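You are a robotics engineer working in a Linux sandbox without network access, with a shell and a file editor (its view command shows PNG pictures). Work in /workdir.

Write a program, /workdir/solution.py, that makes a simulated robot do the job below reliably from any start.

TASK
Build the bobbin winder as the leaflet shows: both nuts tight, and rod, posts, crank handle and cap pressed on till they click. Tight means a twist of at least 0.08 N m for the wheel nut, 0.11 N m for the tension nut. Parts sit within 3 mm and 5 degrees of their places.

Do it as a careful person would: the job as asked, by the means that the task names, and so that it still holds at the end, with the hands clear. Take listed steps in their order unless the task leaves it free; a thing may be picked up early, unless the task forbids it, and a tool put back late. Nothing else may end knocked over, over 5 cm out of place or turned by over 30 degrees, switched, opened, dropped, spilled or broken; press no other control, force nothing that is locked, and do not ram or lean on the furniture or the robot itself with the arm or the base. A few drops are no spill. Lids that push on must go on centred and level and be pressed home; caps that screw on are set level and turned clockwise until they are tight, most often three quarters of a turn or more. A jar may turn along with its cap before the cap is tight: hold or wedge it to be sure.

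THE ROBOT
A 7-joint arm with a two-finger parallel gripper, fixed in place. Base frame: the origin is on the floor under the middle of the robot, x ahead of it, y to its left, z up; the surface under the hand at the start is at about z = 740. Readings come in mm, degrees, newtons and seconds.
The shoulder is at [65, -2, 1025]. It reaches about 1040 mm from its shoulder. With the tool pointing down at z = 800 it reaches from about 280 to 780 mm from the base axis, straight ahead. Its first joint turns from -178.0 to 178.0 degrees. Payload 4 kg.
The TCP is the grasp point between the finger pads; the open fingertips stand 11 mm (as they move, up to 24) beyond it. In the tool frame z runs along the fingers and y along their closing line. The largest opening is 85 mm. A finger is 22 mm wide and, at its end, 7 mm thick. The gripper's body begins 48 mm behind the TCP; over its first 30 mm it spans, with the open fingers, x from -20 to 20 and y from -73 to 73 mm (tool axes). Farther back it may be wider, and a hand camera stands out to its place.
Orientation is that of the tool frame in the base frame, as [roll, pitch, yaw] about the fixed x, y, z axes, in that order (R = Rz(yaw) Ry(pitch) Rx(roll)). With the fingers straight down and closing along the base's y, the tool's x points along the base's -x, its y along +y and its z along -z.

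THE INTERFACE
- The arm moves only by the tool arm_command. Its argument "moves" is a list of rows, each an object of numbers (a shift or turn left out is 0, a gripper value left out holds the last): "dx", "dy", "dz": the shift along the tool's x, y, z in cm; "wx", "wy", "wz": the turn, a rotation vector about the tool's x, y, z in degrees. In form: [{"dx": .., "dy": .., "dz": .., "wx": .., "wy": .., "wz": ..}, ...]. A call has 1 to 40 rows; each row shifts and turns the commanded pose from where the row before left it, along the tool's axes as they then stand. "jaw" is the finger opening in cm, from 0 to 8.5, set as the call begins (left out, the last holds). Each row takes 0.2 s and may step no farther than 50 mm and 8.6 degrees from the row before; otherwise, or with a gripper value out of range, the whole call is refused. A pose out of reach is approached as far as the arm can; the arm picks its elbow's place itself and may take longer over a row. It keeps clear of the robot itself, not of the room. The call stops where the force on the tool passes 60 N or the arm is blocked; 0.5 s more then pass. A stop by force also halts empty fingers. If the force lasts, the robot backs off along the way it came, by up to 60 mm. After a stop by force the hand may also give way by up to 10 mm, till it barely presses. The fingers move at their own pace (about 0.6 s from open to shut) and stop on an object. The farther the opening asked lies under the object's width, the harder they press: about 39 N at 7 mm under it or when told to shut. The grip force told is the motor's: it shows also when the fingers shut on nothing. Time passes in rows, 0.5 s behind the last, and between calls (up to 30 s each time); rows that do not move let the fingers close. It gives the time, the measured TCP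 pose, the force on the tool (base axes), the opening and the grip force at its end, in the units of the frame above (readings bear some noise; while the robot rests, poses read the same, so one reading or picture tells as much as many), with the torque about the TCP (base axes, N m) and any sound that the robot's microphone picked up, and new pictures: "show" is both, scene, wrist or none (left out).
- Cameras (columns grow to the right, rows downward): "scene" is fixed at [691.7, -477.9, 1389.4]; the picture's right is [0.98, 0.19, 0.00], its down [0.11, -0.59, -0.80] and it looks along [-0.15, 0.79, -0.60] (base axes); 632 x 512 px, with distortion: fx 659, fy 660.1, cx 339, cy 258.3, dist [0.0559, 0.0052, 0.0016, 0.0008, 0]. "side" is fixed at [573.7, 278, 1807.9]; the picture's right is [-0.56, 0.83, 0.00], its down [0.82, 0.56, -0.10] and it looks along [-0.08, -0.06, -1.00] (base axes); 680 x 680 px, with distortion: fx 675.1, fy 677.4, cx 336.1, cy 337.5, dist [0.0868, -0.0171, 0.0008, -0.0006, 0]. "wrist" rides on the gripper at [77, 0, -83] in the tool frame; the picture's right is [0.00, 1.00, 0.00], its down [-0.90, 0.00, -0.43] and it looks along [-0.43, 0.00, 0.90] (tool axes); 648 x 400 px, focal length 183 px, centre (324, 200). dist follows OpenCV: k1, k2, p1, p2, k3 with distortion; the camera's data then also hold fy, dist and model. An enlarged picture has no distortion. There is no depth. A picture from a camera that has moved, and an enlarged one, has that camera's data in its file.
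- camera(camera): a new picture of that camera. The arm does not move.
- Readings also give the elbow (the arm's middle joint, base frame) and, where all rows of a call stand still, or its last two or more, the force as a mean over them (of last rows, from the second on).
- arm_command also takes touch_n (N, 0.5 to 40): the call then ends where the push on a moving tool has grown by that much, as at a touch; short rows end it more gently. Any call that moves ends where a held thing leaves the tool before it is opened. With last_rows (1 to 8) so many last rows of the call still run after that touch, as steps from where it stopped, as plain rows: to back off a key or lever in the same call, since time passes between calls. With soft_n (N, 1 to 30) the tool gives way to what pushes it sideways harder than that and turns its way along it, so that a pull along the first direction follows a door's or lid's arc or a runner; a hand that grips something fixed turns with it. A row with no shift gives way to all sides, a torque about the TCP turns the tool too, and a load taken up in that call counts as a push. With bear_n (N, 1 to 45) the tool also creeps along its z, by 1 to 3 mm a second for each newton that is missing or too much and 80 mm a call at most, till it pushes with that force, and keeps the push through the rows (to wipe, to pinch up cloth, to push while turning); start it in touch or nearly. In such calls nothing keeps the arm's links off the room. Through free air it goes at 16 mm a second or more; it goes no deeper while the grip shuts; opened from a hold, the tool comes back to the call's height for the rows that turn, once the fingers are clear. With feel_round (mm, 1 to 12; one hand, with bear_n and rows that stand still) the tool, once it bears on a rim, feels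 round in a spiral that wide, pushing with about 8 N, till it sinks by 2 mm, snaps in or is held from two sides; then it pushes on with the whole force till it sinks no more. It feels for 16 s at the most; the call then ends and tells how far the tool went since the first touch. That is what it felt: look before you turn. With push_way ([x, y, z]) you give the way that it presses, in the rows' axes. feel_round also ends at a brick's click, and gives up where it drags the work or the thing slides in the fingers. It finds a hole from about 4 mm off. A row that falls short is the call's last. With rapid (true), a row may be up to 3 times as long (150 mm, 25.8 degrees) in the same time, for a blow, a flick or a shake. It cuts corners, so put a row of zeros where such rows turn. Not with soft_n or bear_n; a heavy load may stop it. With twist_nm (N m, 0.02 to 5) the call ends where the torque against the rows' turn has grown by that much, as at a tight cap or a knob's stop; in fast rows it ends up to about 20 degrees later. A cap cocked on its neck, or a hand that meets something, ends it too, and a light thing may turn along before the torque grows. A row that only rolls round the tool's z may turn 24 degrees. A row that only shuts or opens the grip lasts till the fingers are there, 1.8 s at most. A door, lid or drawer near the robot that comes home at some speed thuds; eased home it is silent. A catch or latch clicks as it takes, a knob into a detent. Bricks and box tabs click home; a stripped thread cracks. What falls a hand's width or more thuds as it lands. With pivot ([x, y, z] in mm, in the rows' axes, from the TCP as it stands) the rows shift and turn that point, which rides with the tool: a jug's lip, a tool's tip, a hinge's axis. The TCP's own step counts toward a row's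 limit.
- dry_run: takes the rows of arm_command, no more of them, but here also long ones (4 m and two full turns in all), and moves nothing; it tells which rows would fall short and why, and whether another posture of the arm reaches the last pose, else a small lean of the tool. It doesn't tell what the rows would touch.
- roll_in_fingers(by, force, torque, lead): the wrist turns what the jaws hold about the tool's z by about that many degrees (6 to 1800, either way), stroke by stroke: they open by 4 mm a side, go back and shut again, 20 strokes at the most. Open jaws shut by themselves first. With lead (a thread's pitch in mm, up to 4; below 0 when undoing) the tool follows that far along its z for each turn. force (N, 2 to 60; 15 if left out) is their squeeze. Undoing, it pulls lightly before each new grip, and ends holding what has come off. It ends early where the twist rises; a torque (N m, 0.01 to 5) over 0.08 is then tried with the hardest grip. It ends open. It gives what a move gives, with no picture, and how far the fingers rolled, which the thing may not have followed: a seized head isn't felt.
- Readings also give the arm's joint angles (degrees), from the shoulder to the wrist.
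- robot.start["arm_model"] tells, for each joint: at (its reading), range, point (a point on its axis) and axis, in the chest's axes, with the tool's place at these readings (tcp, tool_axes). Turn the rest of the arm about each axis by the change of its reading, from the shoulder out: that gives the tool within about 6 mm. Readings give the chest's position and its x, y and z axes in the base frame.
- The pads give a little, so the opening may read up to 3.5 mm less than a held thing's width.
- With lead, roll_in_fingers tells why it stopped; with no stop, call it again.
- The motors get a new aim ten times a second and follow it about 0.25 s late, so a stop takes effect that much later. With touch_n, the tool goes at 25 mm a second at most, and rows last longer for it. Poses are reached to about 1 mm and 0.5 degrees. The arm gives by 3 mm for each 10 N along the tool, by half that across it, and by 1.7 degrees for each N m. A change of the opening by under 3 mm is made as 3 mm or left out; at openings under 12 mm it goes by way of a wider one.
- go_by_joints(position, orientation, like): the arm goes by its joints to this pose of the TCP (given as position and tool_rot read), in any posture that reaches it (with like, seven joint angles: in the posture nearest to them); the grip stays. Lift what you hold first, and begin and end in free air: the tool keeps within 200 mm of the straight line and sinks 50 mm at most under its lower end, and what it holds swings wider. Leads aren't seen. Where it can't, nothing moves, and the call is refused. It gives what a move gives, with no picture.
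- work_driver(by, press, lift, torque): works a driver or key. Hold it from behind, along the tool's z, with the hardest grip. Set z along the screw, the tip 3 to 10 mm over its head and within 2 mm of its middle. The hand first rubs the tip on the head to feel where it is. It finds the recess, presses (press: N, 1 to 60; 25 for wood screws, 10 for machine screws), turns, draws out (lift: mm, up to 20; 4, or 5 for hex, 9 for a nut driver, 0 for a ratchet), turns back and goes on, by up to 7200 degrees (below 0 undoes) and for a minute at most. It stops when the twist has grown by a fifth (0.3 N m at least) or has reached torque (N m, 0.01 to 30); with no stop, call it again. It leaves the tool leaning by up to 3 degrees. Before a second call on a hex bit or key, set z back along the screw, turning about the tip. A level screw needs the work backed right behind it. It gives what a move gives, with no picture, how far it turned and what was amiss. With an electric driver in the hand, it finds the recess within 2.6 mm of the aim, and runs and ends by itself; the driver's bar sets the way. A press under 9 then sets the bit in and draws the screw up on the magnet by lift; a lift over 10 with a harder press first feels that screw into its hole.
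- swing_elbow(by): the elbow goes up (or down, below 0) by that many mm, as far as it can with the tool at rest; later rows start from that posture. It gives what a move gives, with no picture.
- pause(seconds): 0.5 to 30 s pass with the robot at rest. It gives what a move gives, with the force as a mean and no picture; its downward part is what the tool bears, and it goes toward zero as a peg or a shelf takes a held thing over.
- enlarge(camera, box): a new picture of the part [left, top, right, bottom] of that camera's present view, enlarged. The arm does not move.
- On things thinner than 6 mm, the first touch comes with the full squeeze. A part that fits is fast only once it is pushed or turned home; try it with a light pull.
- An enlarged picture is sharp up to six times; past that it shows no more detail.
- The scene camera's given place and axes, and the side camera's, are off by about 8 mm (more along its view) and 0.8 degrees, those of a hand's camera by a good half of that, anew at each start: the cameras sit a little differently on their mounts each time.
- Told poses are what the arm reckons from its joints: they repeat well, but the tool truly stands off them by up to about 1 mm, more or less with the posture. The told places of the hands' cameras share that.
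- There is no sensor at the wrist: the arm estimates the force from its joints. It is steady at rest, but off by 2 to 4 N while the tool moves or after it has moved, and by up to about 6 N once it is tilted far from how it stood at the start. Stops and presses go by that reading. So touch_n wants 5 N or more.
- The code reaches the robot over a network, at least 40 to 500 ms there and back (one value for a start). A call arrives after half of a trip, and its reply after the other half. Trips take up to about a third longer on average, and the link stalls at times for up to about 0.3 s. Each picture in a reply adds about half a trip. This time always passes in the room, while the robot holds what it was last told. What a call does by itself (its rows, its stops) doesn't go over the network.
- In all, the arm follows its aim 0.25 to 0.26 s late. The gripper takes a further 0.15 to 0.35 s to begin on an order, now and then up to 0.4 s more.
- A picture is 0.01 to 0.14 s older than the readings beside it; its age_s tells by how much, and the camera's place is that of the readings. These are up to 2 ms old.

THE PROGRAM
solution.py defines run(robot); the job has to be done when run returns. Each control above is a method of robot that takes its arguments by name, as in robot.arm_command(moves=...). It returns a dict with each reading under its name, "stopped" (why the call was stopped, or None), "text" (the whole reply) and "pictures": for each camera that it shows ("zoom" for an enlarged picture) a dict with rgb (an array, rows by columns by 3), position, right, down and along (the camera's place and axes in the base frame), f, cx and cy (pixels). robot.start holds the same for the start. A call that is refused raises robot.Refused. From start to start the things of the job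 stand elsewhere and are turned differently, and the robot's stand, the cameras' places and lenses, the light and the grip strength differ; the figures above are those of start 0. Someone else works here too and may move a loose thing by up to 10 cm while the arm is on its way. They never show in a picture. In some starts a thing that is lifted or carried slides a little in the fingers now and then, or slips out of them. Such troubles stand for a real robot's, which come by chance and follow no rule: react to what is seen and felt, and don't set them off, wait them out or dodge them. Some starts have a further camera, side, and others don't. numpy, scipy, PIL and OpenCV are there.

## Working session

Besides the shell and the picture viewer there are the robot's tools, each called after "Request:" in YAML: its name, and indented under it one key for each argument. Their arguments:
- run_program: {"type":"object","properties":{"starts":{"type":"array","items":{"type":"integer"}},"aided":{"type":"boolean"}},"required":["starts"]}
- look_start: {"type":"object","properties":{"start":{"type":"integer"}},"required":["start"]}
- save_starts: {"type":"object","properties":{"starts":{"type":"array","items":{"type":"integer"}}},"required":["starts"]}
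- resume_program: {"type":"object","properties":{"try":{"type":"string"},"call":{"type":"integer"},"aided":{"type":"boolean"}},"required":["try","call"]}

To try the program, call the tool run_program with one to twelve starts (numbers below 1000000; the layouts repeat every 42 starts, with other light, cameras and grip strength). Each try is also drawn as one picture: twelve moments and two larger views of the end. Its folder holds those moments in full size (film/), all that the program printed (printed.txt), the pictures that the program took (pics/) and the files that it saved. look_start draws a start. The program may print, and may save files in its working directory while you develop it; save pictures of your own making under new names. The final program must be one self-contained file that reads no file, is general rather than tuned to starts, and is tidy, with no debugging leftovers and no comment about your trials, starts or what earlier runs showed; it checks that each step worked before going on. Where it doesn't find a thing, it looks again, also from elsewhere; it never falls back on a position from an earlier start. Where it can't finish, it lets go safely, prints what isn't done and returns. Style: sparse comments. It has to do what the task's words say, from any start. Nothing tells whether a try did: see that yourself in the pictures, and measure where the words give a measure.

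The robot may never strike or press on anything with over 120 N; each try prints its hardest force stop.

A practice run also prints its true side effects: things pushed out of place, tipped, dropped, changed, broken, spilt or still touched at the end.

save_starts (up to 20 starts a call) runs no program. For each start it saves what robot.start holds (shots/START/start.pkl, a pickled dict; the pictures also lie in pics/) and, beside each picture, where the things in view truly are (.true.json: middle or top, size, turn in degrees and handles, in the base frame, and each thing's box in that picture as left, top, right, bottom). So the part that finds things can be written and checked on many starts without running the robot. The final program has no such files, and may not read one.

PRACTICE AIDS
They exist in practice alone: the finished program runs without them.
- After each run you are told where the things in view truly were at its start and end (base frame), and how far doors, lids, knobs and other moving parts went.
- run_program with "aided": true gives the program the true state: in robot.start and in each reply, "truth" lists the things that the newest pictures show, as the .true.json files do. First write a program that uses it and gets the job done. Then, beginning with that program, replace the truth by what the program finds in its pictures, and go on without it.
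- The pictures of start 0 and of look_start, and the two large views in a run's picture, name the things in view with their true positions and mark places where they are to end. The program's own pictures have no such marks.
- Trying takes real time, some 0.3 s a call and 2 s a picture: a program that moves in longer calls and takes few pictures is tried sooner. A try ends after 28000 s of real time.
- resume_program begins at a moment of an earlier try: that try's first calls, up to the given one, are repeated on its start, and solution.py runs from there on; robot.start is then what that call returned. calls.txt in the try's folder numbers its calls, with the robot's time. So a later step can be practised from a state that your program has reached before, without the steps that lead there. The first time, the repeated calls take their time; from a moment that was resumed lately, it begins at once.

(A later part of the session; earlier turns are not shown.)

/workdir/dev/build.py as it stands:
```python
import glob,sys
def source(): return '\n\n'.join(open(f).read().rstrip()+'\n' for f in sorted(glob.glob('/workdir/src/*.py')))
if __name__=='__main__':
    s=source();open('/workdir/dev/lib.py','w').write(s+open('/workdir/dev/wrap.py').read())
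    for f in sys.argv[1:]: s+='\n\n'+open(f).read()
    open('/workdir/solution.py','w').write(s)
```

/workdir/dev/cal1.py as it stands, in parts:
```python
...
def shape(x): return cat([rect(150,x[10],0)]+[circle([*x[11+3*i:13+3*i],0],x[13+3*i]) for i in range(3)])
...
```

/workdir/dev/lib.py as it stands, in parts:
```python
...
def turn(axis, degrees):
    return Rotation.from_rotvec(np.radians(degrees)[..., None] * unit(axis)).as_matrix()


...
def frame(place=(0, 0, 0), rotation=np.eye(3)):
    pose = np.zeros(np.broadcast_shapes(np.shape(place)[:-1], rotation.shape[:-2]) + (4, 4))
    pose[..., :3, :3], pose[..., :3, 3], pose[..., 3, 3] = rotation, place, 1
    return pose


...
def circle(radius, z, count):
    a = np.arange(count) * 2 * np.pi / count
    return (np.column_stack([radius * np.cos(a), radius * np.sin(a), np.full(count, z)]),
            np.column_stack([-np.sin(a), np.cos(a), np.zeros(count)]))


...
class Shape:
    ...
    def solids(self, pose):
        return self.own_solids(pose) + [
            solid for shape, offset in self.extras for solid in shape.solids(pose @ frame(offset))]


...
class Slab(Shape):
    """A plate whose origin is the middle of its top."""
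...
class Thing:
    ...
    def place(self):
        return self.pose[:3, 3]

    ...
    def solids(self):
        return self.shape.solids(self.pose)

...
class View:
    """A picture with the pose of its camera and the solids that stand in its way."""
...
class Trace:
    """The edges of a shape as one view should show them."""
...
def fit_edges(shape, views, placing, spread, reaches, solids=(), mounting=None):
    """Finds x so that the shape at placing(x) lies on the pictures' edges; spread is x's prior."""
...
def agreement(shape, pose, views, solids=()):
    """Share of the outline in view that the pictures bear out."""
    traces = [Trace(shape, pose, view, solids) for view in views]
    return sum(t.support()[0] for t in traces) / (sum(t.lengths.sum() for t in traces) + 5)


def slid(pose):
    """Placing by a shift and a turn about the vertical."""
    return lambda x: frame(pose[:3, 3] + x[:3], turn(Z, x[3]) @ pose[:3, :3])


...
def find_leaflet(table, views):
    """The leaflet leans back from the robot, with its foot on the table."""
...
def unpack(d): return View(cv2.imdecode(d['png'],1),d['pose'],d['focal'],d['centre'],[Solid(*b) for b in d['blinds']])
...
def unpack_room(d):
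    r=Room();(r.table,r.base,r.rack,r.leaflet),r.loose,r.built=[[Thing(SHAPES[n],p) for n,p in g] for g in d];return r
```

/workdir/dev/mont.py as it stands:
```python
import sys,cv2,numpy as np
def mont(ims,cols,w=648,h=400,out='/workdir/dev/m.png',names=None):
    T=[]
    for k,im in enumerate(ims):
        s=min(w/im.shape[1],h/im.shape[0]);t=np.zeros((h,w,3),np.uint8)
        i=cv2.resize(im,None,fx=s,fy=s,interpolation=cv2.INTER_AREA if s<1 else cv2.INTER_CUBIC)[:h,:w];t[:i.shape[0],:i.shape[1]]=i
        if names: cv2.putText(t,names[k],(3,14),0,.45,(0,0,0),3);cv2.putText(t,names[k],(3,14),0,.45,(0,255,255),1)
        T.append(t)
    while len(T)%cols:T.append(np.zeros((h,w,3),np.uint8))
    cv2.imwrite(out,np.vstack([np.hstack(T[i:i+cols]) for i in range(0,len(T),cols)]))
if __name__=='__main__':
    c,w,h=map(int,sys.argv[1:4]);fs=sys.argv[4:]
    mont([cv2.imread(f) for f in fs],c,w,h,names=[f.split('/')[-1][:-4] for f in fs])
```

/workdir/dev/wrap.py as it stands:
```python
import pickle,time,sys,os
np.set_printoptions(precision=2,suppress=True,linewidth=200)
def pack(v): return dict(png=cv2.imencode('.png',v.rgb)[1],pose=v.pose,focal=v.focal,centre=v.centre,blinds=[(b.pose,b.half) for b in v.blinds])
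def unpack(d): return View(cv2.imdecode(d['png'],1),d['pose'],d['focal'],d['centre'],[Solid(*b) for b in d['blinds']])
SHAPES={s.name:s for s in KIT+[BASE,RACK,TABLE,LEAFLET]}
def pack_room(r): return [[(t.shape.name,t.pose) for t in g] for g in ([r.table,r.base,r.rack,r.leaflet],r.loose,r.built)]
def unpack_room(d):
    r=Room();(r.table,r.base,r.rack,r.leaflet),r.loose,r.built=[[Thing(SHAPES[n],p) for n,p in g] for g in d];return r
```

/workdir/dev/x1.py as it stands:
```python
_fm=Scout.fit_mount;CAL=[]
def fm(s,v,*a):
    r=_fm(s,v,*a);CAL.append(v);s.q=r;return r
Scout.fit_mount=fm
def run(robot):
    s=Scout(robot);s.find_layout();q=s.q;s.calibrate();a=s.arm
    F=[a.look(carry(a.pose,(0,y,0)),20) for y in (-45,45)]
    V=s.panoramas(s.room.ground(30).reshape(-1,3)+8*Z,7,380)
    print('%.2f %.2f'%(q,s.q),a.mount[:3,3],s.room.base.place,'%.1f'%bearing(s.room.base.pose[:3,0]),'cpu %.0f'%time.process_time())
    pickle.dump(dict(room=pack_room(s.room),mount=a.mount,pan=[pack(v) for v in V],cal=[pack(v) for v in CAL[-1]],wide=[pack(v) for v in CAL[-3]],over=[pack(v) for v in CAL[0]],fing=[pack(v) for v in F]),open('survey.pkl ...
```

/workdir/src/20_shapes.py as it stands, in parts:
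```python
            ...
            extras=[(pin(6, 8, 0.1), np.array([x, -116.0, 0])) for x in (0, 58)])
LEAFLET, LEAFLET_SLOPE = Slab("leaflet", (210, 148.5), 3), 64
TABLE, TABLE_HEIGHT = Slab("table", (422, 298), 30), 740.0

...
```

View /workdir/dev/m.png

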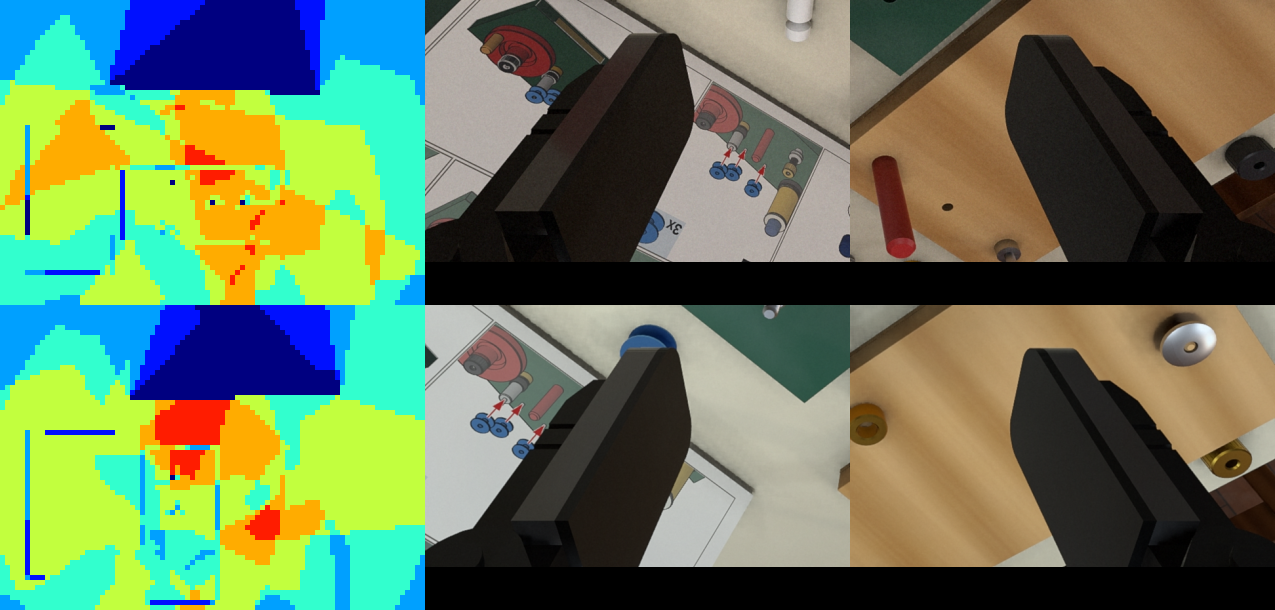

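Request:
run_program:
  starts: [1,2,3,4,5,7,10,12,16,17]
  aided: true

```text
start 1: the program ran to its end; ended at 120 s after 117 calls; force stops 0; side effects: none; picture: runs/022_start1/film.png
truly, at the start (base frame, mm): winder base middle [251.0, -392.0, 775.0], turned -135.0 degrees; brass collar middle [186.0, -320.0, 745.0], turned -150.0 degrees; brass collar middle [141.0, -237.0, 745.0], turned 177.0 degrees; drive wheel middle [24.0, -547.0, 753.0], turned 173.0 degrees; tyred spindle middle [549.0, -346.0, 764.0], turned -12.0 degrees; tension disc middle [371.0, -109.0, 766.0], turned -135.0 degrees; tension disc middle [330.0, -150.0, 766.0], turned -135.0 degrees; tension spring middle [216.0, -215.0, 748.0], turned 164.0 degrees; spool seat middle [281.0, -556.0, 744.0], turned -74.0 degrees; large spool middle [154.0, -657.0, 769.0], turned -26.0 degrees; metal bobbin middle [380.0, -23.0, 745.0], turned -10.0 degrees; metal bobbin middle [194.0, -246.0, 745.0], turned -18.0 degrees; metal bobbin middle [659.0, -263.0, 745.0], turned 178.0 degrees; wheel nut middle [610.0, -320.0, 746.0], turned -83.0 degrees; crank handle middle [218.0, -783.0, 748.0], turned -137.0 degrees; tension nut middle [419.0, -416.0, 746.0], turned 109.0 degrees
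truly, at the end (base frame, mm): winder base middle [251.0, -392.0, 775.0], turned -135.0 degrees; brass collar middle [186.0, -320.0, 745.0], turned -150.0 degrees; brass collar middle [141.0, -237.0, 745.0], turned 177.0 degrees; drive wheel middle [24.0, -547.0, 753.0], turned 173.0 degrees; tyred spindle middle [549.0, -346.0, 764.0], turned -12.0 degrees; tension disc middle [371.0, -109.0, 766.0], turned -135.0 degrees; tension disc middle [330.0, -150.0, 766.0], turned -135.0 degrees; tension spring middle [216.0, -215.0, 748.0], turned 164.0 degrees; spool seat middle [281.0, -556.0, 744.0], turned -74.0 degrees; large spool middle [154.0, -657.0, 769.0], turned -26.0 degrees; metal bobbin middle [380.0, -23.0, 745.0], turned -10.0 degrees; metal bobbin middle [194.0, -246.0, 745.0], turned -18.0 degrees; metal bobbin middle [659.0, -263.0, 745.0], turned 178.0 degrees; wheel nut middle [610.0, -320.0, 746.0], turned -83.0 degrees; crank handle middle [218.0, -783.0, 748.0], turned -137.0 degrees; tension nut middle [419.0, -416.0, 746.0], turned 109.0 degrees
0.35 0.59 [ 3.84  2.87 -1.05] [ 250.57 -392.54  762.23] -135.1 cpu 9

start 2: the program ran to its end; ended at 74 s after 116 calls; force stops 0; side effects: none; picture: runs/022_start2/film.png
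truly, at the start (base frame, mm): winder base middle [591.0, 266.0, 775.0], turned 158.0 degrees; brass collar middle [305.0, 316.0, 745.0], turned 38.0 degrees; brass collar middle [280.0, 482.0, 745.0], turned 31.0 degrees; drive wheel middle [932.0, 125.0, 753.0], turned -91.0 degrees; tyred spindle middle [395.0, 215.0, 764.0], turned 25.0 degrees; tension disc middle [321.0, 371.0, 766.0], turned -45.0 degrees; tension disc middle [362.0, 330.0, 766.0], turned -45.0 degrees; tension spring middle [195.0, 387.0, 748.0], turned 96.0 degrees; spool seat middle [749.0, 102.0, 744.0], turned 12.0 degrees; large spool middle [857.0, 207.0, 769.0], turned 47.0 degrees; metal bobbin middle [497.0, 94.0, 745.0], turned -14.0 degrees; metal bobbin middle [568.0, 558.0, 745.0], turned -114.0 degrees; metal bobbin middle [491.0, 593.0, 745.0], turned -153.0 degrees; wheel nut middle [436.0, 387.0, 762.0], turned -92.0 degrees; crank handle middle [797.0, 44.0, 748.0], turned 85.0 degrees; tension nut middle [252.0, 379.0, 746.0], turned -119.0 degrees
truly, at the end (base frame, mm): winder base middle [591.0, 266.0, 775.0], turned 158.0 degrees; brass collar middle [305.0, 316.0, 745.0], turned 38.0 degrees; brass collar middle [280.0, 482.0, 745.0], turned 31.0 degrees; drive wheel middle [932.0, 125.0, 753.0], turned -91.0 degrees; tyred spindle middle [395.0, 215.0, 764.0], turned 25.0 degrees; tension disc middle [321.0, 371.0, 766.0], turned -45.0 degrees; tension disc middle [362.0, 330.0, 766.0], turned -45.0 degrees; tension spring middle [195.0, 387.0, 748.0], turned 96.0 degrees; spool seat middle [749.0, 102.0, 744.0], turned 12.0 degrees; large spool middle [857.0, 207.0, 769.0], turned 47.0 degrees; metal bobbin middle [497.0, 94.0, 745.0], turned -14.0 degrees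; metal bobbin middle [568.0, 558.0, 745.0], turned -114.0 degrees; metal bobbin middle [491.0, 593.0, 745.0], turned -153.0 degrees; wheel nut middle [436.0, 387.0, 762.0], turned -92.0 degrees; crank handle middle [797.0, 44.0, 748.0], turned 85.0 degrees; tension nut middle [252.0, 379.0, 746.0], turned -119.0 degrees
0.36 0.59 [ 1.02 -2.05  0.07] [591.27 266.6  761.34] 157.9 cpu 8

start 3: the program ran to its end; ended at 78 s after 108 calls; force stops 0; side effects: none; picture: runs/022_start3/film.png
truly, at the start (base frame, mm): winder base middle [542.0, -177.0, 775.0], turned 96.0 degrees; brass collar middle [450.0, 35.0, 745.0], turned -57.0 degrees; brass collar middle [347.0, -31.0, 745.0], turned 51.0 degrees; drive wheel middle [349.0, -306.0, 753.0], turned -120.0 degrees; tyred spindle middle [438.0, 167.0, 780.0], turned -152.0 degrees; tension disc middle [345.0, 213.0, 766.0], turned -91.0 degrees; tension disc middle [344.0, 155.0, 766.0], turned -91.0 degrees; tension spring middle [597.0, 205.0, 764.0], turned -179.0 degrees; spool seat middle [483.0, -440.0, 744.0], turned 59.0 degrees; large spool middle [360.0, -185.0, 769.0], turned 161.0 degrees; metal bobbin middle [304.0, 60.0, 745.0], turned 100.0 degrees; metal bobbin middle [604.0, 75.0, 745.0], turned -80.0 degrees; metal bobbin middle [413.0, 255.0, 761.0], turned 65.0 degrees; wheel nut middle [663.0, 213.0, 746.0], turned -46.0 degrees; crank handle middle [406.0, -475.0, 748.0], turned -150.0 degrees; tension nut middle [518.0, 105.0, 750.0], turned 1.0 degrees
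truly, at the end (base frame, mm): winder base middle [542.0, -177.0, 775.0], turned 96.0 degrees; brass collar middle [450.0, 35.0, 745.0], turned -57.0 degrees; brass collar middle [347.0, -31.0, 745.0], turned 51.0 degrees; drive wheel middle [349.0, -306.0, 753.0], turned -120.0 degrees; tyred spindle middle [438.0, 167.0, 780.0], turned -152.0 degrees; tension disc middle [345.0, 213.0, 766.0], turned -91.0 degrees; tension disc middle [344.0, 155.0, 766.0], turned -91.0 degrees; tension spring middle [597.0, 205.0, 764.0], turned -179.0 degrees; spool seat middle [483.0, -440.0, 744.0], turned 59.0 degrees; large spool middle [360.0, -185.0, 769.0], turned 161.0 degrees; metal bobbin middle [304.0, 60.0, 745.0], turned 100.0 degrees; metal bobbin middle [604.0, 75.0, 745.0], turned -80.0 degrees; metal bobbin middle [413.0, 255.0, 761.0], turned 65.0 degrees; wheel nut middle [663.0, 213.0, 746.0], turned -46.0 degrees; crank handle middle [406.0, -475.0, 748.0], turned -150.0 degrees; tension nut middle [518.0, 105.0, 750.0], turned 1.0 degrees
0.37 0.59 [ 3.23  2.43 -9.44] [ 542.76 -176.38  761.79] 96.2 cpu 9

start 4: the program ran to its end; ended at 129 s after 122 calls; force stops 0; side effects: none; picture: runs/022_start4/film.png
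truly, at the start (base frame, mm): winder base middle [553.0, 254.0, 775.0], turned -47.0 degrees; brass collar middle [379.0, 662.0, 745.0], turned 27.0 degrees; brass collar middle [233.0, 288.0, 745.0], turned 72.0 degrees; drive wheel middle [666.0, -5.0, 753.0], turned -109.0 degrees; tyred spindle middle [366.0, 215.0, 764.0], turned 116.0 degrees; tension disc middle [250.0, 371.0, 766.0], turned -45.0 degrees; tension disc middle [291.0, 330.0, 766.0], turned -45.0 degrees; tension spring middle [346.0, 262.0, 748.0], turned 98.0 degrees; spool seat middle [533.0, 99.0, 744.0], turned 48.0 degrees; large spool middle [910.0, 123.0, 769.0], turned 42.0 degrees; metal bobbin middle [344.0, 531.0, 761.0], turned -2.0 degrees; metal bobbin middle [163.0, 393.0, 745.0], turned -25.0 degrees; metal bobbin middle [529.0, 474.0, 745.0], turned 158.0 degrees; wheel nut middle [362.0, 331.0, 752.0], turned -162.0 degrees; crank handle middle [448.0, 204.0, 748.0], turned 44.0 degrees; tension nut middle [284.0, 560.0, 746.0], turned -113.0 degrees
truly, at the end (base frame, mm): winder base middle [553.0, 254.0, 775.0], turned -47.0 degrees; brass collar middle [379.0, 662.0, 745.0], turned 27.0 degrees; brass collar middle [233.0, 288.0, 745.0], turned 72.0 degrees; drive wheel middle [666.0, -5.0, 753.0], turned -109.0 degrees; tyred spindle middle [366.0, 215.0, 764.0], turned 116.0 degrees; tension disc middle [250.0, 371.0, 766.0], turned -45.0 degrees; tension disc middle [291.0, 330.0, 766.0], turned -45.0 degrees; tension spring middle [346.0, 262.0, 748.0], turned 98.0 degrees; spool seat middle [533.0, 99.0, 744.0], turned 48.0 degrees; large spool middle [910.0, 123.0, 769.0], turned 42.0 degrees; metal bobbin middle [344.0, 531.0, 761.0], turned -2.0 degrees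; metal bobbin middle [163.0, 393.0, 745.0], turned -25.0 degrees; metal bobbin middle [529.0, 474.0, 745.0], turned 158.0 degrees; wheel nut middle [362.0, 331.0, 752.0], turned -162.0 degrees; crank handle middle [448.0, 204.0, 748.0], turned 44.0 degrees; tension nut middle [284.0, 560.0, 746.0], turned -113.0 degrees
0.35 0.61 [-4.02 -3.55  1.43] [552.9  254.31 761.54] -47.0 cpu 9

start 5: the program ran to its end; ended at 93 s after 120 calls; force stops 0; side effects: none; picture: runs/022_start5/film.png
truly, at the start (base frame, mm): winder base middle [500.0, 171.0, 775.0], turned 128.0 degrees; brass collar middle [409.0, 79.0, 745.0], turned -27.0 degrees; brass collar middle [295.0, 243.0, 745.0], turned 31.0 degrees; drive wheel middle [691.0, 0.0, 753.0], turned -63.0 degrees; tyred spindle middle [235.0, 409.0, 780.0], turned -54.0 degrees; tension disc middle [215.0, 335.0, 766.0], turned -45.0 degrees; tension disc middle [256.0, 294.0, 766.0], turned -45.0 degrees; tension spring middle [295.0, 416.0, 764.0], turned 77.0 degrees; spool seat middle [641.0, -129.0, 744.0], turned -7.0 degrees; large spool middle [805.0, 139.0, 769.0], turned -162.0 degrees; metal bobbin middle [631.0, 277.0, 745.0], turned -139.0 degrees; metal bobbin middle [205.0, 260.0, 745.0], turned 130.0 degrees; metal bobbin middle [260.0, 552.0, 745.0], turned -113.0 degrees; wheel nut middle [242.0, 516.0, 752.0], turned -140.0 degrees; crank handle middle [728.0, -108.0, 748.0], turned 10.0 degrees; tension nut middle [360.0, 134.0, 746.0], turned 46.0 degrees
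truly, at the end (base frame, mm): winder base middle [500.0, 171.0, 775.0], turned 128.0 degrees; brass collar middle [409.0, 79.0, 745.0], turned -27.0 degrees; brass collar middle [295.0, 243.0, 745.0], turned 31.0 degrees; drive wheel middle [691.0, 0.0, 753.0], turned -63.0 degrees; tyred spindle middle [235.0, 409.0, 780.0], turned -54.0 degrees; tension disc middle [215.0, 335.0, 766.0], turned -45.0 degrees; tension disc middle [256.0, 294.0, 766.0], turned -45.0 degrees; tension spring middle [295.0, 416.0, 764.0], turned 77.0 degrees; spool seat middle [641.0, -129.0, 744.0], turned -7.0 degrees; large spool middle [805.0, 139.0, 769.0], turned -162.0 degrees; metal bobbin middle [631.0, 277.0, 745.0], turned -139.0 degrees; metal bobbin middle [205.0, 260.0, 745.0], turned 130.0 degrees; metal bobbin middle [260.0, 552.0, 745.0], turned -113.0 degrees; wheel nut middle [242.0, 516.0, 752.0], turned -140.0 degrees; crank handle middle [728.0, -108.0, 748.0], turned 10.0 degrees; tension nut middle [360.0, 134.0, 746.0], turned 46.0 degrees
0.36 0.62 [-2.8  -0.64  4.24] [500.55 171.56 761.93] 127.8 cpu 9

start 7: the program ran to its end; ended at 96 s after 119 calls; force stops 0; side effects: none; picture: runs/022_start7/film.png
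truly, at the start (base frame, mm): winder base middle [463.0, 251.0, 775.0], turned -45.0 degrees; brass collar middle [117.0, 354.0, 761.0], turned 133.0 degrees; brass collar middle [317.0, 456.0, 761.0], turned -106.0 degrees; drive wheel middle [645.0, 71.0, 753.0], turned -128.0 degrees; tyred spindle middle [426.0, 426.0, 764.0], turned -72.0 degrees; tension disc middle [164.0, 350.0, 766.0], turned -40.0 degrees; tension disc middle [209.0, 313.0, 766.0], turned -40.0 degrees; tension spring middle [346.0, 202.0, 748.0], turned -81.0 degrees; spool seat middle [799.0, 138.0, 744.0], turned 161.0 degrees; large spool middle [714.0, 186.0, 769.0], turned 130.0 degrees; metal bobbin middle [462.0, 112.0, 745.0], turned 141.0 degrees; metal bobbin middle [178.0, 526.0, 752.0], turned -126.0 degrees; metal bobbin middle [488.0, 451.0, 745.0], turned -153.0 degrees; wheel nut middle [414.0, 497.0, 746.0], turned -5.0 degrees; crank handle middle [466.0, 31.0, 748.0], turned 168.0 degrees; tension nut middle [303.0, 323.0, 746.0], turned -152.0 degrees
truly, at the end (base frame, mm): winder base middle [463.0, 251.0, 775.0], turned -45.0 degrees; brass collar middle [117.0, 354.0, 761.0], turned 133.0 degrees; brass collar middle [317.0, 456.0, 761.0], turned -106.0 degrees; drive wheel middle [645.0, 71.0, 753.0], turned -128.0 degrees; tyred spindle middle [426.0, 426.0, 764.0], turned -72.0 degrees; tension disc middle [164.0, 350.0, 766.0], turned -40.0 degrees; tension disc middle [209.0, 313.0, 766.0], turned -40.0 degrees; tension spring middle [346.0, 202.0, 748.0], turned -81.0 degrees; spool seat middle [799.0, 138.0, 744.0], turned 161.0 degrees; large spool middle [714.0, 186.0, 769.0], turned 130.0 degrees; metal bobbin middle [462.0, 112.0, 745.0],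 turned 141.0 degrees; metal bobbin middle [178.0, 526.0, 752.0], turned -126.0 degrees; metal bobbin middle [488.0, 451.0, 745.0], turned -153.0 degrees; wheel nut middle [414.0, 497.0, 746.0], turned -5.0 degrees; crank handle middle [466.0, 31.0, 748.0], turned 168.0 degrees; tension nut middle [303.0, 323.0, 746.0], turned -152.0 degrees
0.34 0.56 [-1.56  0.24 -0.61] [463.54 251.01 761.24] -44.8 cpu 9

start 10: the program ran to its end; ended at 76 s after 113 calls; force stops 0; side effects: none; picture: runs/022_start10/film.png
truly, at the start (base frame, mm): winder base middle [499.0, 216.0, 775.0], turned -45.0 degrees; brass collar middle [537.0, 358.0, 745.0], turned -143.0 degrees; brass collar middle [591.0, 337.0, 745.0], turned 42.0 degrees; drive wheel middle [652.0, 31.0, 753.0], turned -48.0 degrees; tyred spindle middle [451.0, 385.0, 750.0], turned -121.0 degrees; tension disc middle [215.0, 335.0, 766.0], turned -45.0 degrees; tension disc middle [256.0, 294.0, 766.0], turned -45.0 degrees; tension spring middle [221.0, 229.0, 748.0], turned 176.0 degrees; spool seat middle [501.0, -53.0, 744.0], turned -89.0 degrees; large spool middle [777.0, 109.0, 769.0], turned 173.0 degrees; metal bobbin middle [641.0, 298.0, 745.0], turned 82.0 degrees; metal bobbin middle [518.0, 393.0, 745.0], turned 157.0 degrees; metal bobbin middle [295.0, 169.0, 745.0], turned -83.0 degrees; wheel nut middle [388.0, 368.0, 746.0], turned -48.0 degrees; crank handle middle [718.0, 152.0, 748.0], turned -140.0 degrees; tension nut middle [392.0, 156.0, 746.0], turned 0.0 degrees
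truly, at the end (base frame, mm): winder base middle [499.0, 216.0, 775.0], turned -45.0 degrees; brass collar middle [537.0, 358.0, 745.0], turned -143.0 degrees; brass collar middle [591.0, 337.0, 745.0], turned 42.0 degrees; drive wheel middle [652.0, 31.0, 753.0], turned -48.0 degrees; tyred spindle middle [451.0, 385.0, 750.0], turned -121.0 degrees; tension disc middle [215.0, 335.0, 766.0], turned -45.0 degrees; tension disc middle [256.0, 294.0, 766.0], turned -45.0 degrees; tension spring middle [221.0, 229.0, 748.0], turned 176.0 degrees; spool seat middle [501.0, -53.0, 744.0], turned -89.0 degrees; large spool middle [777.0, 109.0, 769.0], turned 173.0 degrees; metal bobbin middle [641.0, 298.0, 745.0], turned 82.0 degrees; metal bobbin middle [518.0, 393.0, 745.0], turned 157.0 degrees; metal bobbin middle [295.0, 169.0, 745.0], turned -83.0 degrees; wheel nut middle [388.0, 368.0, 746.0], turned -48.0 degrees; crank handle middle [718.0, 152.0, 748.0], turned -140.0 degrees; tension nut middle [392.0, 156.0, 746.0], turned 0.0 degrees
0.33 0.57 [ 2.63  3.15 -9.73] [498.47 215.05 760.66] -45.0 cpu 9

start 12: the program ran to its end; ended at 134 s after 121 calls; force stops 0; side effects: none; picture: runs/022_start12/film.png
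truly, at the start (base frame, mm): winder base middle [413.0, -207.0, 775.0], turned -89.0 degrees; brass collar middle [304.0, -260.0, 745.0], turned 66.0 degrees; brass collar middle [548.0, -34.0, 745.0], turned 63.0 degrees; drive wheel middle [363.0, -445.0, 753.0], turned -30.0 degrees; tyred spindle middle [299.0, -54.0, 764.0], turned -1.0 degrees; tension disc middle [289.0, 85.0, 766.0], turned -90.0 degrees; tension disc middle [289.0, 27.0, 766.0], turned -90.0 degrees; tension spring middle [355.0, 74.0, 764.0], turned -16.0 degrees; spool seat middle [541.0, -218.0, 744.0], turned 150.0 degrees; large spool middle [359.0, -563.0, 769.0], turned 8.0 degrees; metal bobbin middle [558.0, 191.0, 745.0], turned -75.0 degrees; metal bobbin middle [278.0, -97.0, 745.0], turned -28.0 degrees; metal bobbin middle [573.0, 143.0, 745.0], turned 49.0 degrees; wheel nut middle [294.0, 201.0, 746.0], turned -147.0 degrees; crank handle middle [535.0, -562.0, 748.0], turned -34.0 degrees; tension nut middle [431.0, 43.0, 762.0], turned 142.0 degrees
truly, at the end (base frame, mm): winder base middle [413.0, -207.0, 775.0], turned -89.0 degrees; brass collar middle [304.0, -260.0, 745.0], turned 66.0 degrees; brass collar middle [548.0, -34.0, 745.0], turned 63.0 degrees; drive wheel middle [363.0, -445.0, 753.0], turned -30.0 degrees; tyred spindle middle [299.0, -54.0, 764.0], turned -1.0 degrees; tension disc middle [289.0, 85.0, 766.0], turned -90.0 degrees; tension disc middle [289.0, 27.0, 766.0], turned -90.0 degrees; tension spring middle [355.0, 74.0, 764.0], turned -16.0 degrees; spool seat middle [541.0, -218.0, 744.0], turned 150.0 degrees; large spool middle [359.0, -563.0, 769.0], turned 8.0 degrees; metal bobbin middle [558.0, 191.0, 745.0], turned -75.0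 degrees; metal bobbin middle [278.0, -97.0, 745.0], turned -28.0 degrees; metal bobbin middle [573.0, 143.0, 745.0], turned 49.0 degrees; wheel nut middle [294.0, 201.0, 746.0], turned -147.0 degrees; crank handle middle [535.0, -562.0, 748.0], turned -34.0 degrees; tension nut middle [431.0, 43.0, 762.0], turned 142.0 degrees
0.39 0.60 [-2.42  0.08  7.49] [ 412.53 -207.25  762.09] -88.9 cpu 9

start 16: the program ran to its end; ended at 87 s after 120 calls; force stops 0; side effects: none; picture: runs/022_start16/film.png
truly, at the start (base frame, mm): winder base middle [557.0, 235.0, 775.0], turned 153.0 degrees; brass collar middle [327.0, 592.0, 745.0], turned -38.0 degrees; brass collar middle [414.0, 141.0, 745.0], turned 176.0 degrees; drive wheel middle [524.0, 12.0, 753.0], turned 137.0 degrees; tyred spindle middle [304.0, 204.0, 764.0], turned -28.0 degrees; tension disc middle [215.0, 335.0, 766.0], turned -45.0 degrees; tension disc middle [256.0, 294.0, 766.0], turned -45.0 degrees; tension spring middle [295.0, 270.0, 746.0], turned -104.0 degrees; spool seat middle [801.0, 66.0, 744.0], turned 79.0 degrees; large spool middle [680.0, 60.0, 769.0], turned 38.0 degrees; metal bobbin middle [484.0, 456.0, 745.0], turned 101.0 degrees; metal bobbin middle [387.0, 602.0, 745.0], turned 131.0 degrees; metal bobbin middle [455.0, 517.0, 745.0], turned 20.0 degrees; wheel nut middle [105.0, 347.0, 746.0], turned -17.0 degrees; crank handle middle [633.0, -89.0, 748.0], turned -98.0 degrees; tension nut middle [153.0, 432.0, 746.0], turned -10.0 degrees
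truly, at the end (base frame, mm): winder base middle [557.0, 235.0, 775.0], turned 153.0 degrees; brass collar middle [327.0, 592.0, 745.0], turned -38.0 degrees; brass collar middle [414.0, 141.0, 745.0], turned 176.0 degrees; drive wheel middle [524.0, 12.0, 753.0], turned 137.0 degrees; tyred spindle middle [304.0, 204.0, 764.0], turned -28.0 degrees; tension disc middle [215.0, 335.0, 766.0], turned -45.0 degrees; tension disc middle [256.0, 294.0, 766.0], turned -45.0 degrees; tension spring middle [295.0, 270.0, 746.0], turned -104.0 degrees; spool seat middle [801.0, 66.0, 744.0], turned 79.0 degrees; large spool middle [680.0, 60.0, 769.0], turned 38.0 degrees; metal bobbin middle [484.0, 456.0, 745.0], turned 101.0 degrees; metal bobbin middle [387.0, 602.0, 745.0], turned 131.0 degrees; metal bobbin middle [455.0, 517.0, 745.0], turned 20.0 degrees; wheel nut middle [105.0, 347.0, 746.0], turned -17.0 degrees; crank handle middle [633.0, -89.0, 748.0], turned -98.0 degrees; tension nut middle [153.0, 432.0, 746.0], turned -10.0 degrees
0.37 0.62 [-0.03 -2.23  3.51] [558.14 235.21 761.86] 152.4 cpu 9

start 17: the program ran to its end; ended at 108 s after 122 calls; force stops 0; side effects: none; picture: runs/022_start17/film.png
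truly, at the start (base frame, mm): winder base middle [411.0, -284.0, 775.0], turned -97.0 degrees; brass collar middle [563.0, -136.0, 745.0], turned 30.0 degrees; brass collar middle [524.0, -43.0, 761.0], turned -111.0 degrees; drive wheel middle [476.0, -594.0, 753.0], turned 140.0 degrees; tyred spindle middle [512.0, 140.0, 764.0], turned -11.0 degrees; tension disc middle [339.0, 35.0, 766.0], turned -90.0 degrees; tension disc middle [339.0, -23.0, 766.0], turned -90.0 degrees; tension spring middle [388.0, -65.0, 748.0], turned 36.0 degrees; spool seat middle [356.0, -509.0, 744.0], turned -9.0 degrees; large spool middle [722.0, -548.0, 769.0], turned -151.0 degrees; metal bobbin middle [614.0, 56.0, 752.0], turned -89.0 degrees; metal bobbin middle [461.0, 153.0, 745.0], turned 5.0 degrees; metal bobbin middle [464.0, -1.0, 761.0], turned -122.0 degrees; wheel nut middle [321.0, 111.0, 762.0], turned 143.0 degrees; crank handle middle [563.0, -482.0, 748.0], turned 71.0 degrees; tension nut middle [400.0, 140.0, 750.0], turned 171.0 degrees
truly, at the end (base frame, mm): winder base middle [411.0, -284.0, 775.0], turned -97.0 degrees; brass collar middle [563.0, -136.0, 745.0], turned 30.0 degrees; brass collar middle [524.0, -43.0, 761.0], turned -111.0 degrees; drive wheel middle [476.0, -594.0, 753.0], turned 140.0 degrees; tyred spindle middle [512.0, 140.0, 764.0], turned -11.0 degrees; tension disc middle [339.0, 35.0, 766.0], turned -90.0 degrees; tension disc middle [339.0, -23.0, 766.0], turned -90.0 degrees; tension spring middle [388.0, -65.0, 748.0], turned 36.0 degrees; spool seat middle [356.0, -509.0, 744.0], turned -9.0 degrees; large spool middle [722.0, -548.0, 769.0], turned -151.0 degrees; metal bobbin middle [614.0, 56.0, 752.0], turned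 -89.0 degrees; metal bobbin middle [461.0, 153.0, 745.0], turned 5.0 degrees; metal bobbin middle [464.0, -1.0, 761.0], turned -122.0 degrees; wheel nut middle [321.0, 111.0, 762.0], turned 143.0 degrees; crank handle middle [563.0, -482.0, 748.0], turned 71.0 degrees; tension nut middle [400.0, 140.0, 750.0], turned 171.0 degrees
0.36 0.60 [-1.47 -3.06 -1.35] [ 411.11 -284.06  761.92] -97.5 cpu 9
```

```bash
cd /workdir/dev
cat > data.py <<'E'
from lib import *
from mont import mont
import json,glob
STARTS=[0,1,2,3,4,5,7,10,12,16,17,18]
def load(k):
    d=pickle.load(open(sorted(glob.glob(f'/workdir/runs/*_start{k}/survey.pkl'))[-1],'rb'))
    return unpack_room(d['room']),[unpack(v) for v in d['pan']],d
def truth(k):
    t=json.load(open(glob.glob(f'/workdir/shots/{k}/pics/000_s*.true.json')[-1]));return t['things'] if isinstance(t,dict) else t
def draw(sh,T,v,step=1.5,k=1,solids=()):
    im=cv2.resize(v.rgb[:,:,::-1],None,fx=k,fy=k,interpolation=cv2.INTER_CUBIC);im=np.clip(im*(200/np.percentile(im,97)),0,255).astype('uint8')
    if sh:
      for u in Trace(sh,T,v,solids,step=step).pixels: cv2.circle(im,tuple(int(round(((x+.5)*k-.5)*16)) for x in u),10,(0,255,0),-1,cv2.LINE_AA,4)
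    return im
E
cat > t5.py <<'E'
from data import *
for k in STARTS:
    room,V,d=load(k)
    W=[View(cv2.resize(v.rgb,None,fx=.25,fy=.25,interpolation=cv2.INTER_AREA),v.pose,v.focal/4,(v.centre+.5)/4-.5,v.blinds) for v in V]
    out=[]
    for th in (room.table,room.rack,room.leaflet):
        sol=[s.solids()[0] for s in (room.base,room.rack,room.leaflet) if s is not th]
        sh=Slab('',th.shape.half,th.shape.thickness)
        def pl(x):
            P=slid(th.pose)(x)@frame(rotation=turn(X,x[6]));return P@np.diag([1+x[4]/sh.half[0],1+x[5]/sh.half[1],1,1])
        x=fit_edges(sh,W,pl,[5,5,3,2,5,5,3 if th is room.leaflet else .001],[4,3,2,2,1.5],sol)
        out.append('%s %s z%.1f t%.1f a%.2f'%(x[:4].round(1),(sh.half+x[4:6]).round(1),pl(x)[2,3]-room.base.place[2],x[6],agreement(sh,pl(x),W,sol)))
    print(k,' | '.join(out))
E
python3 t5.py; python3 -c "
import json;print(json.load(open('/workdir/shots/3/pics/000_side.true.json')))" | cut -c1-900; ls /workdir/shots/*/pics/000_side.true.json | wc -l
```

```text
0 [ 0.8  0.4  1.1 -0.2] [419.3 294.2] z-20.9 t0.0 a0.77 | [0.3 1.5 1.2 0.7] [ 84.7 144.8] z-4.8 t-0.0 a0.62 | [ 2.  -2.8  0.   1. ] [210.6 148.7] z111.6 t-0.4 a0.30
1 [ 1.6  1.2 -0.4 -0.8] [420.1 294.6] z-22.4 t-0.0 a0.79 | [-0.3  3.1 -0.7  0.1] [ 85.1 145.3] z-6.7 t0.0 a0.65 | [-0.2  3.7 -2.1 -1.3] [211.1 149.8] z109.1 t0.8 a0.48
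2 [-0.2  0.6  0.5  0.4] [419.9 294.7] z-21.5 t0.0 a0.76 | [-1.6  1.8 -0.   0.8] [ 85.  144.9] z-6.0 t-0.0 a0.64 | [1.5 4.  2.2 0.4] [210.6 150.1] z114.3 t-3.6 a0.67
3 [-3.5 -3.6  1.5 -0.2] [426.5 294. ] z-20.5 t0.0 a0.54 | [-1.4  5.2  0.2 -0.7] [ 85.2 144.7] z-5.8 t-0.0 a0.60 | [-3.1  1.9 -3.7 -1.6] [211.9 151.2] z108.0 t3.2 a0.45
4 [-1.5  1.   0.3  1. ] [419.5 294.4] z-21.7 t-0.0 a0.77 | [-1.9 -1.3  0.6  0.7] [ 84.7 144.2] z-5.4 t0.0 a0.65 | [-1.4  5.5  1.6 -0.5] [208.4 147.4] z113.5 t-5.1 a0.36
5 [-2.3  0.7  0.1  0.3] [419.5 294. ] z-21.9 t0.0 a0.79 | [-0.8  0.5  0.2  0.7] [ 84.9 144.8] z-5.8 t0.0 a0.66 | [-2.6 -1.6 -2.5 -0.7] [209.5 150.6] z109.1 t-0.5 a0.42
7 [-3.6  1.8  0.  -0.1] [419.9 297.3] z-22.0 t-0.0 a0.73 | [-1.9  1.3 -0.1 -0.9] [ 85.  144.9] z-6.1 t0.0 a0.62 | [ 0.3  7.2 -0.6  0.1] [208.8 151.1] z111.6 t-2.8 a0.46
10 [ 2.1 -6.4  0.9  0.3] [426.7 294.1] z-21.1 t0.0 a0.56 | [-0.9  5.4 -0.8 -0.9] [ 85.2 145.3] z-6.8 t-0.0 a0.65 | [ 6.6  4.2 -1.9 -1.6] [210.7 146.9] z111.0 t-3.6 a0.64
12 [0.3 1.  0.1 0.6] [420.3 294.4] z-21.9 t-0.0 a0.75 | [-1.1  0.2 -0.2 -1.1] [ 85.2 144.3] z-6.2 t0.0 a0.62 | [-2.2 -2.   5.7 -0.5] [208.9 143.9] z117.0 t-2.3 a0.39
16 [-1.2  3.8  0.1 -0.6] [420.7 295.7] z-21.9 t-0.0 a0.72 | [-0.5  4.5 -2.6  0.4] [ 85.8 147. ] z-8.6 t-0.0 a0.59 | [-3.1  1.9 -3.  -0.1] [210.  151.4] z108.6 t0.4 a0.43
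17 [ 0.3 -1.6  1.5  0.3] [419.3 294. ] z-20.5 t-0.0 a0.77 | [-1.2  0.5 -0.5  0.5] [ 85.2 145.4] z-6.5 t-0.0 a0.56 | [-0.3  1.9  0.7  0.3] [207.2 148.7] z112.3 t0.8 a0.35
18 [-1.3 -1.4  0.9 -0.1] [419.2 294.3] z-21.1 t0.0 a0.80 | [0.4 0.3 0.8 0.5] [ 84.8 144.8] z-5.2 t-0.0 a0.64 | [-0.1  1.   0.7 -0.4] [210.8 146.8] z112.0 t-2.5 a0.36
{'time_s': 0.0, 'things': [{'name': 'winder base', 'centre': [542.0, -177.0, 775.0], 'size': [300.0, 140.0, 70.0], 'yaw': 96.0, 'tilt': 0, 'foot_top_z': [740.0, 810.0], 'box': [375, 269, 496, 476]}, {'name': 'brass collar', 'centre': [450.0, 35.0, 745.0], 'size': [21.0, 21.0, 10.0], 'yaw': -57.0, 'tilt': 0, 'foot_top_z': [740.0, 750.0], 'box': [362, 233, 376, 248]}, {'name': 'brass collar', 'centre': [347.0, -31.0, 745.0], 'size': [21.0, 21.0, 10.0], 'yaw': 51.0, 'tilt': 0, 'foot_top_z': [740.0, 750.0], 'box': [299, 276, 312, 291]}, {'name': 'drive wheel', 'centre': [349.0, -306.0, 753.0], 'size': [100.0, 100.0, 26.0], 'yaw': -120.0, 'tilt': 0, 'foot_top_z': [740.0, 766.0], 'box': [279, 426, 344, 494]}, {'name': 'tyred spindle', 'centre': [438.0, 167.0, 780.0], 'size': [23.0, 23.0, 48.0], 'yaw': -152.0, 'tilt': 0, 'foot_top_z': [756.0, 804.0], 'box': [351, 145, 366, 164]}, {'name': 'tens
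20
```

```bash
cd /workdir && sed -i 's/(422, 298), 30/(420, 294.5), 30/; s/148.5), 3), 64/148.5), 3), 60/' src/20_shapes.py && python3 dev/build.py dev/wrap.py dev/x1.py && cd dev && cat > t5.py <<'E'
from data import *
ims=[]
for k in STARTS:
    room,V,d=load(k)
    W=[View(cv2.resize(v.rgb,None,fx=.25,fy=.25,interpolation=cv2.INTER_AREA),v.pose,v.focal/4,(v.centre+.5)/4-.5,v.blinds) for v in V]
    out=[]
    room.leaflet=find_leaflet(room.table,W)
    for th in (room.table,room.leaflet):
        sol=[s.solids()[0] for s in (room.base,room.rack,room.leaflet) if s is not th]
        sh=Slab('',th.shape.half,th.shape.thickness)
        def pl(x):
            P=slid(th.pose)(x)@frame(rotation=turn(X,x[6]));return P@np.diag([1+x[4]/sh.half[0],1+x[5]/sh.half[1],1,1])
        x=fit_edges(sh,W,pl,[5,5,3,2,.01,.01,3 if th is room.leaflet else .001],[6,4,3,2,2,1.5],sol)
        out.append('%s %s z%.1f t%.1f a%.2f'%(x[:4].round(1),(sh.half+x[4:6]).round(1),pl(x)[2,3]-room.base.place[2],x[6],agreement(sh,pl(x),W,sol)))
        if k in(3,10): ims.append(draw(sh,pl(x),W[3 if th is room.leaflet else 0],4));ims.append(draw(sh,pl(x),W[5],4))
    print(k,' | '.join(out))
mont(ims,4,486,300)
E
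python3 t5.py
```

```text
0 [ 0.8  0.6  0.4 -0.2] [420.  294.5] z-21.6 t0.0 a0.77 | [-2.2 -0.7 -1.4 -0.2] [210.  148.5] z105.2 t2.2 a0.54
1 [ 1.6  1.2 -0.3 -0.8] [420.  294.5] z-22.3 t-0.0 a0.79 | [ 0.5  0.9  4.5 -0.6] [210.  148.5] z111.2 t-0.1 a0.61
2 [-0.3  0.5  0.4  0.4] [420.  294.5] z-21.6 t0.0 a0.77 | [-2.5  0.   6.3  0.4] [210.  148.5] z112.9 t0.2 a0.59
3 [ -3.2 -10.4   0.9  -0.2] [420.  294.5] z-21.1 t0.0 a0.74 | [1.  1.1 1.  0. ] [210.  148.5] z107.6 t-0.2 a0.59
4 [-1.4  1.  -0.1  0.9] [420.  294.5] z-22.1 t-0.0 a0.78 | [-0.9 -0.1  1.8  1. ] [210.  148.5] z108.4 t0.6 a0.56
5 [-2.1  0.8 -0.5  0.3] [420.  294.5] z-22.5 t0.0 a0.79 | [ 0.6 -0.7  0.  -0.1] [210.  148.5] z106.6 t0.1 a0.56
7 [-5.6 -0.2 -0.1 -0.2] [420.  294.5] z-22.1 t-0.0 a0.78 | [-0.6  0.9  0.5 -0.4] [210.  148.5] z107.1 t-0.3 a0.56
10 [  7.1 -11.2   0.5   0.3] [420.  294.5] z-21.5 t0.0 a0.76 | [-1.3  0.3  2.4  0.7] [210.  148.5] z109.0 t1.1 a0.61
12 [0.4 1.1 0.2 0.6] [420.  294.5] z-21.8 t-0.0 a0.75 | [-0.5  1.   0.1  0.5] [210.  148.5] z106.7 t0.1 a0.56
16 [-1.8  3.3  0.9 -0.6] [420.  294.5] z-21.1 t0.0 a0.73 | [ 0.3  1.1  1.  -0.6] [210.  148.5] z107.6 t0.1 a0.58
17 [ 0.3 -1.8  0.7  0.4] [420.  294.5] z-21.3 t-0.0 a0.77 | [-0.6  1.4  2.5 -0.2] [210.  148.5] z109.1 t0.3 a0.58
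18 [-1.4 -1.2  0.1 -0.1] [420.  294.5] z-21.9 t0.0 a0.80 | [-0.9 -1.2  6.2  0.2] [210.  148.5] z112.8 t0.2 a0.65
```

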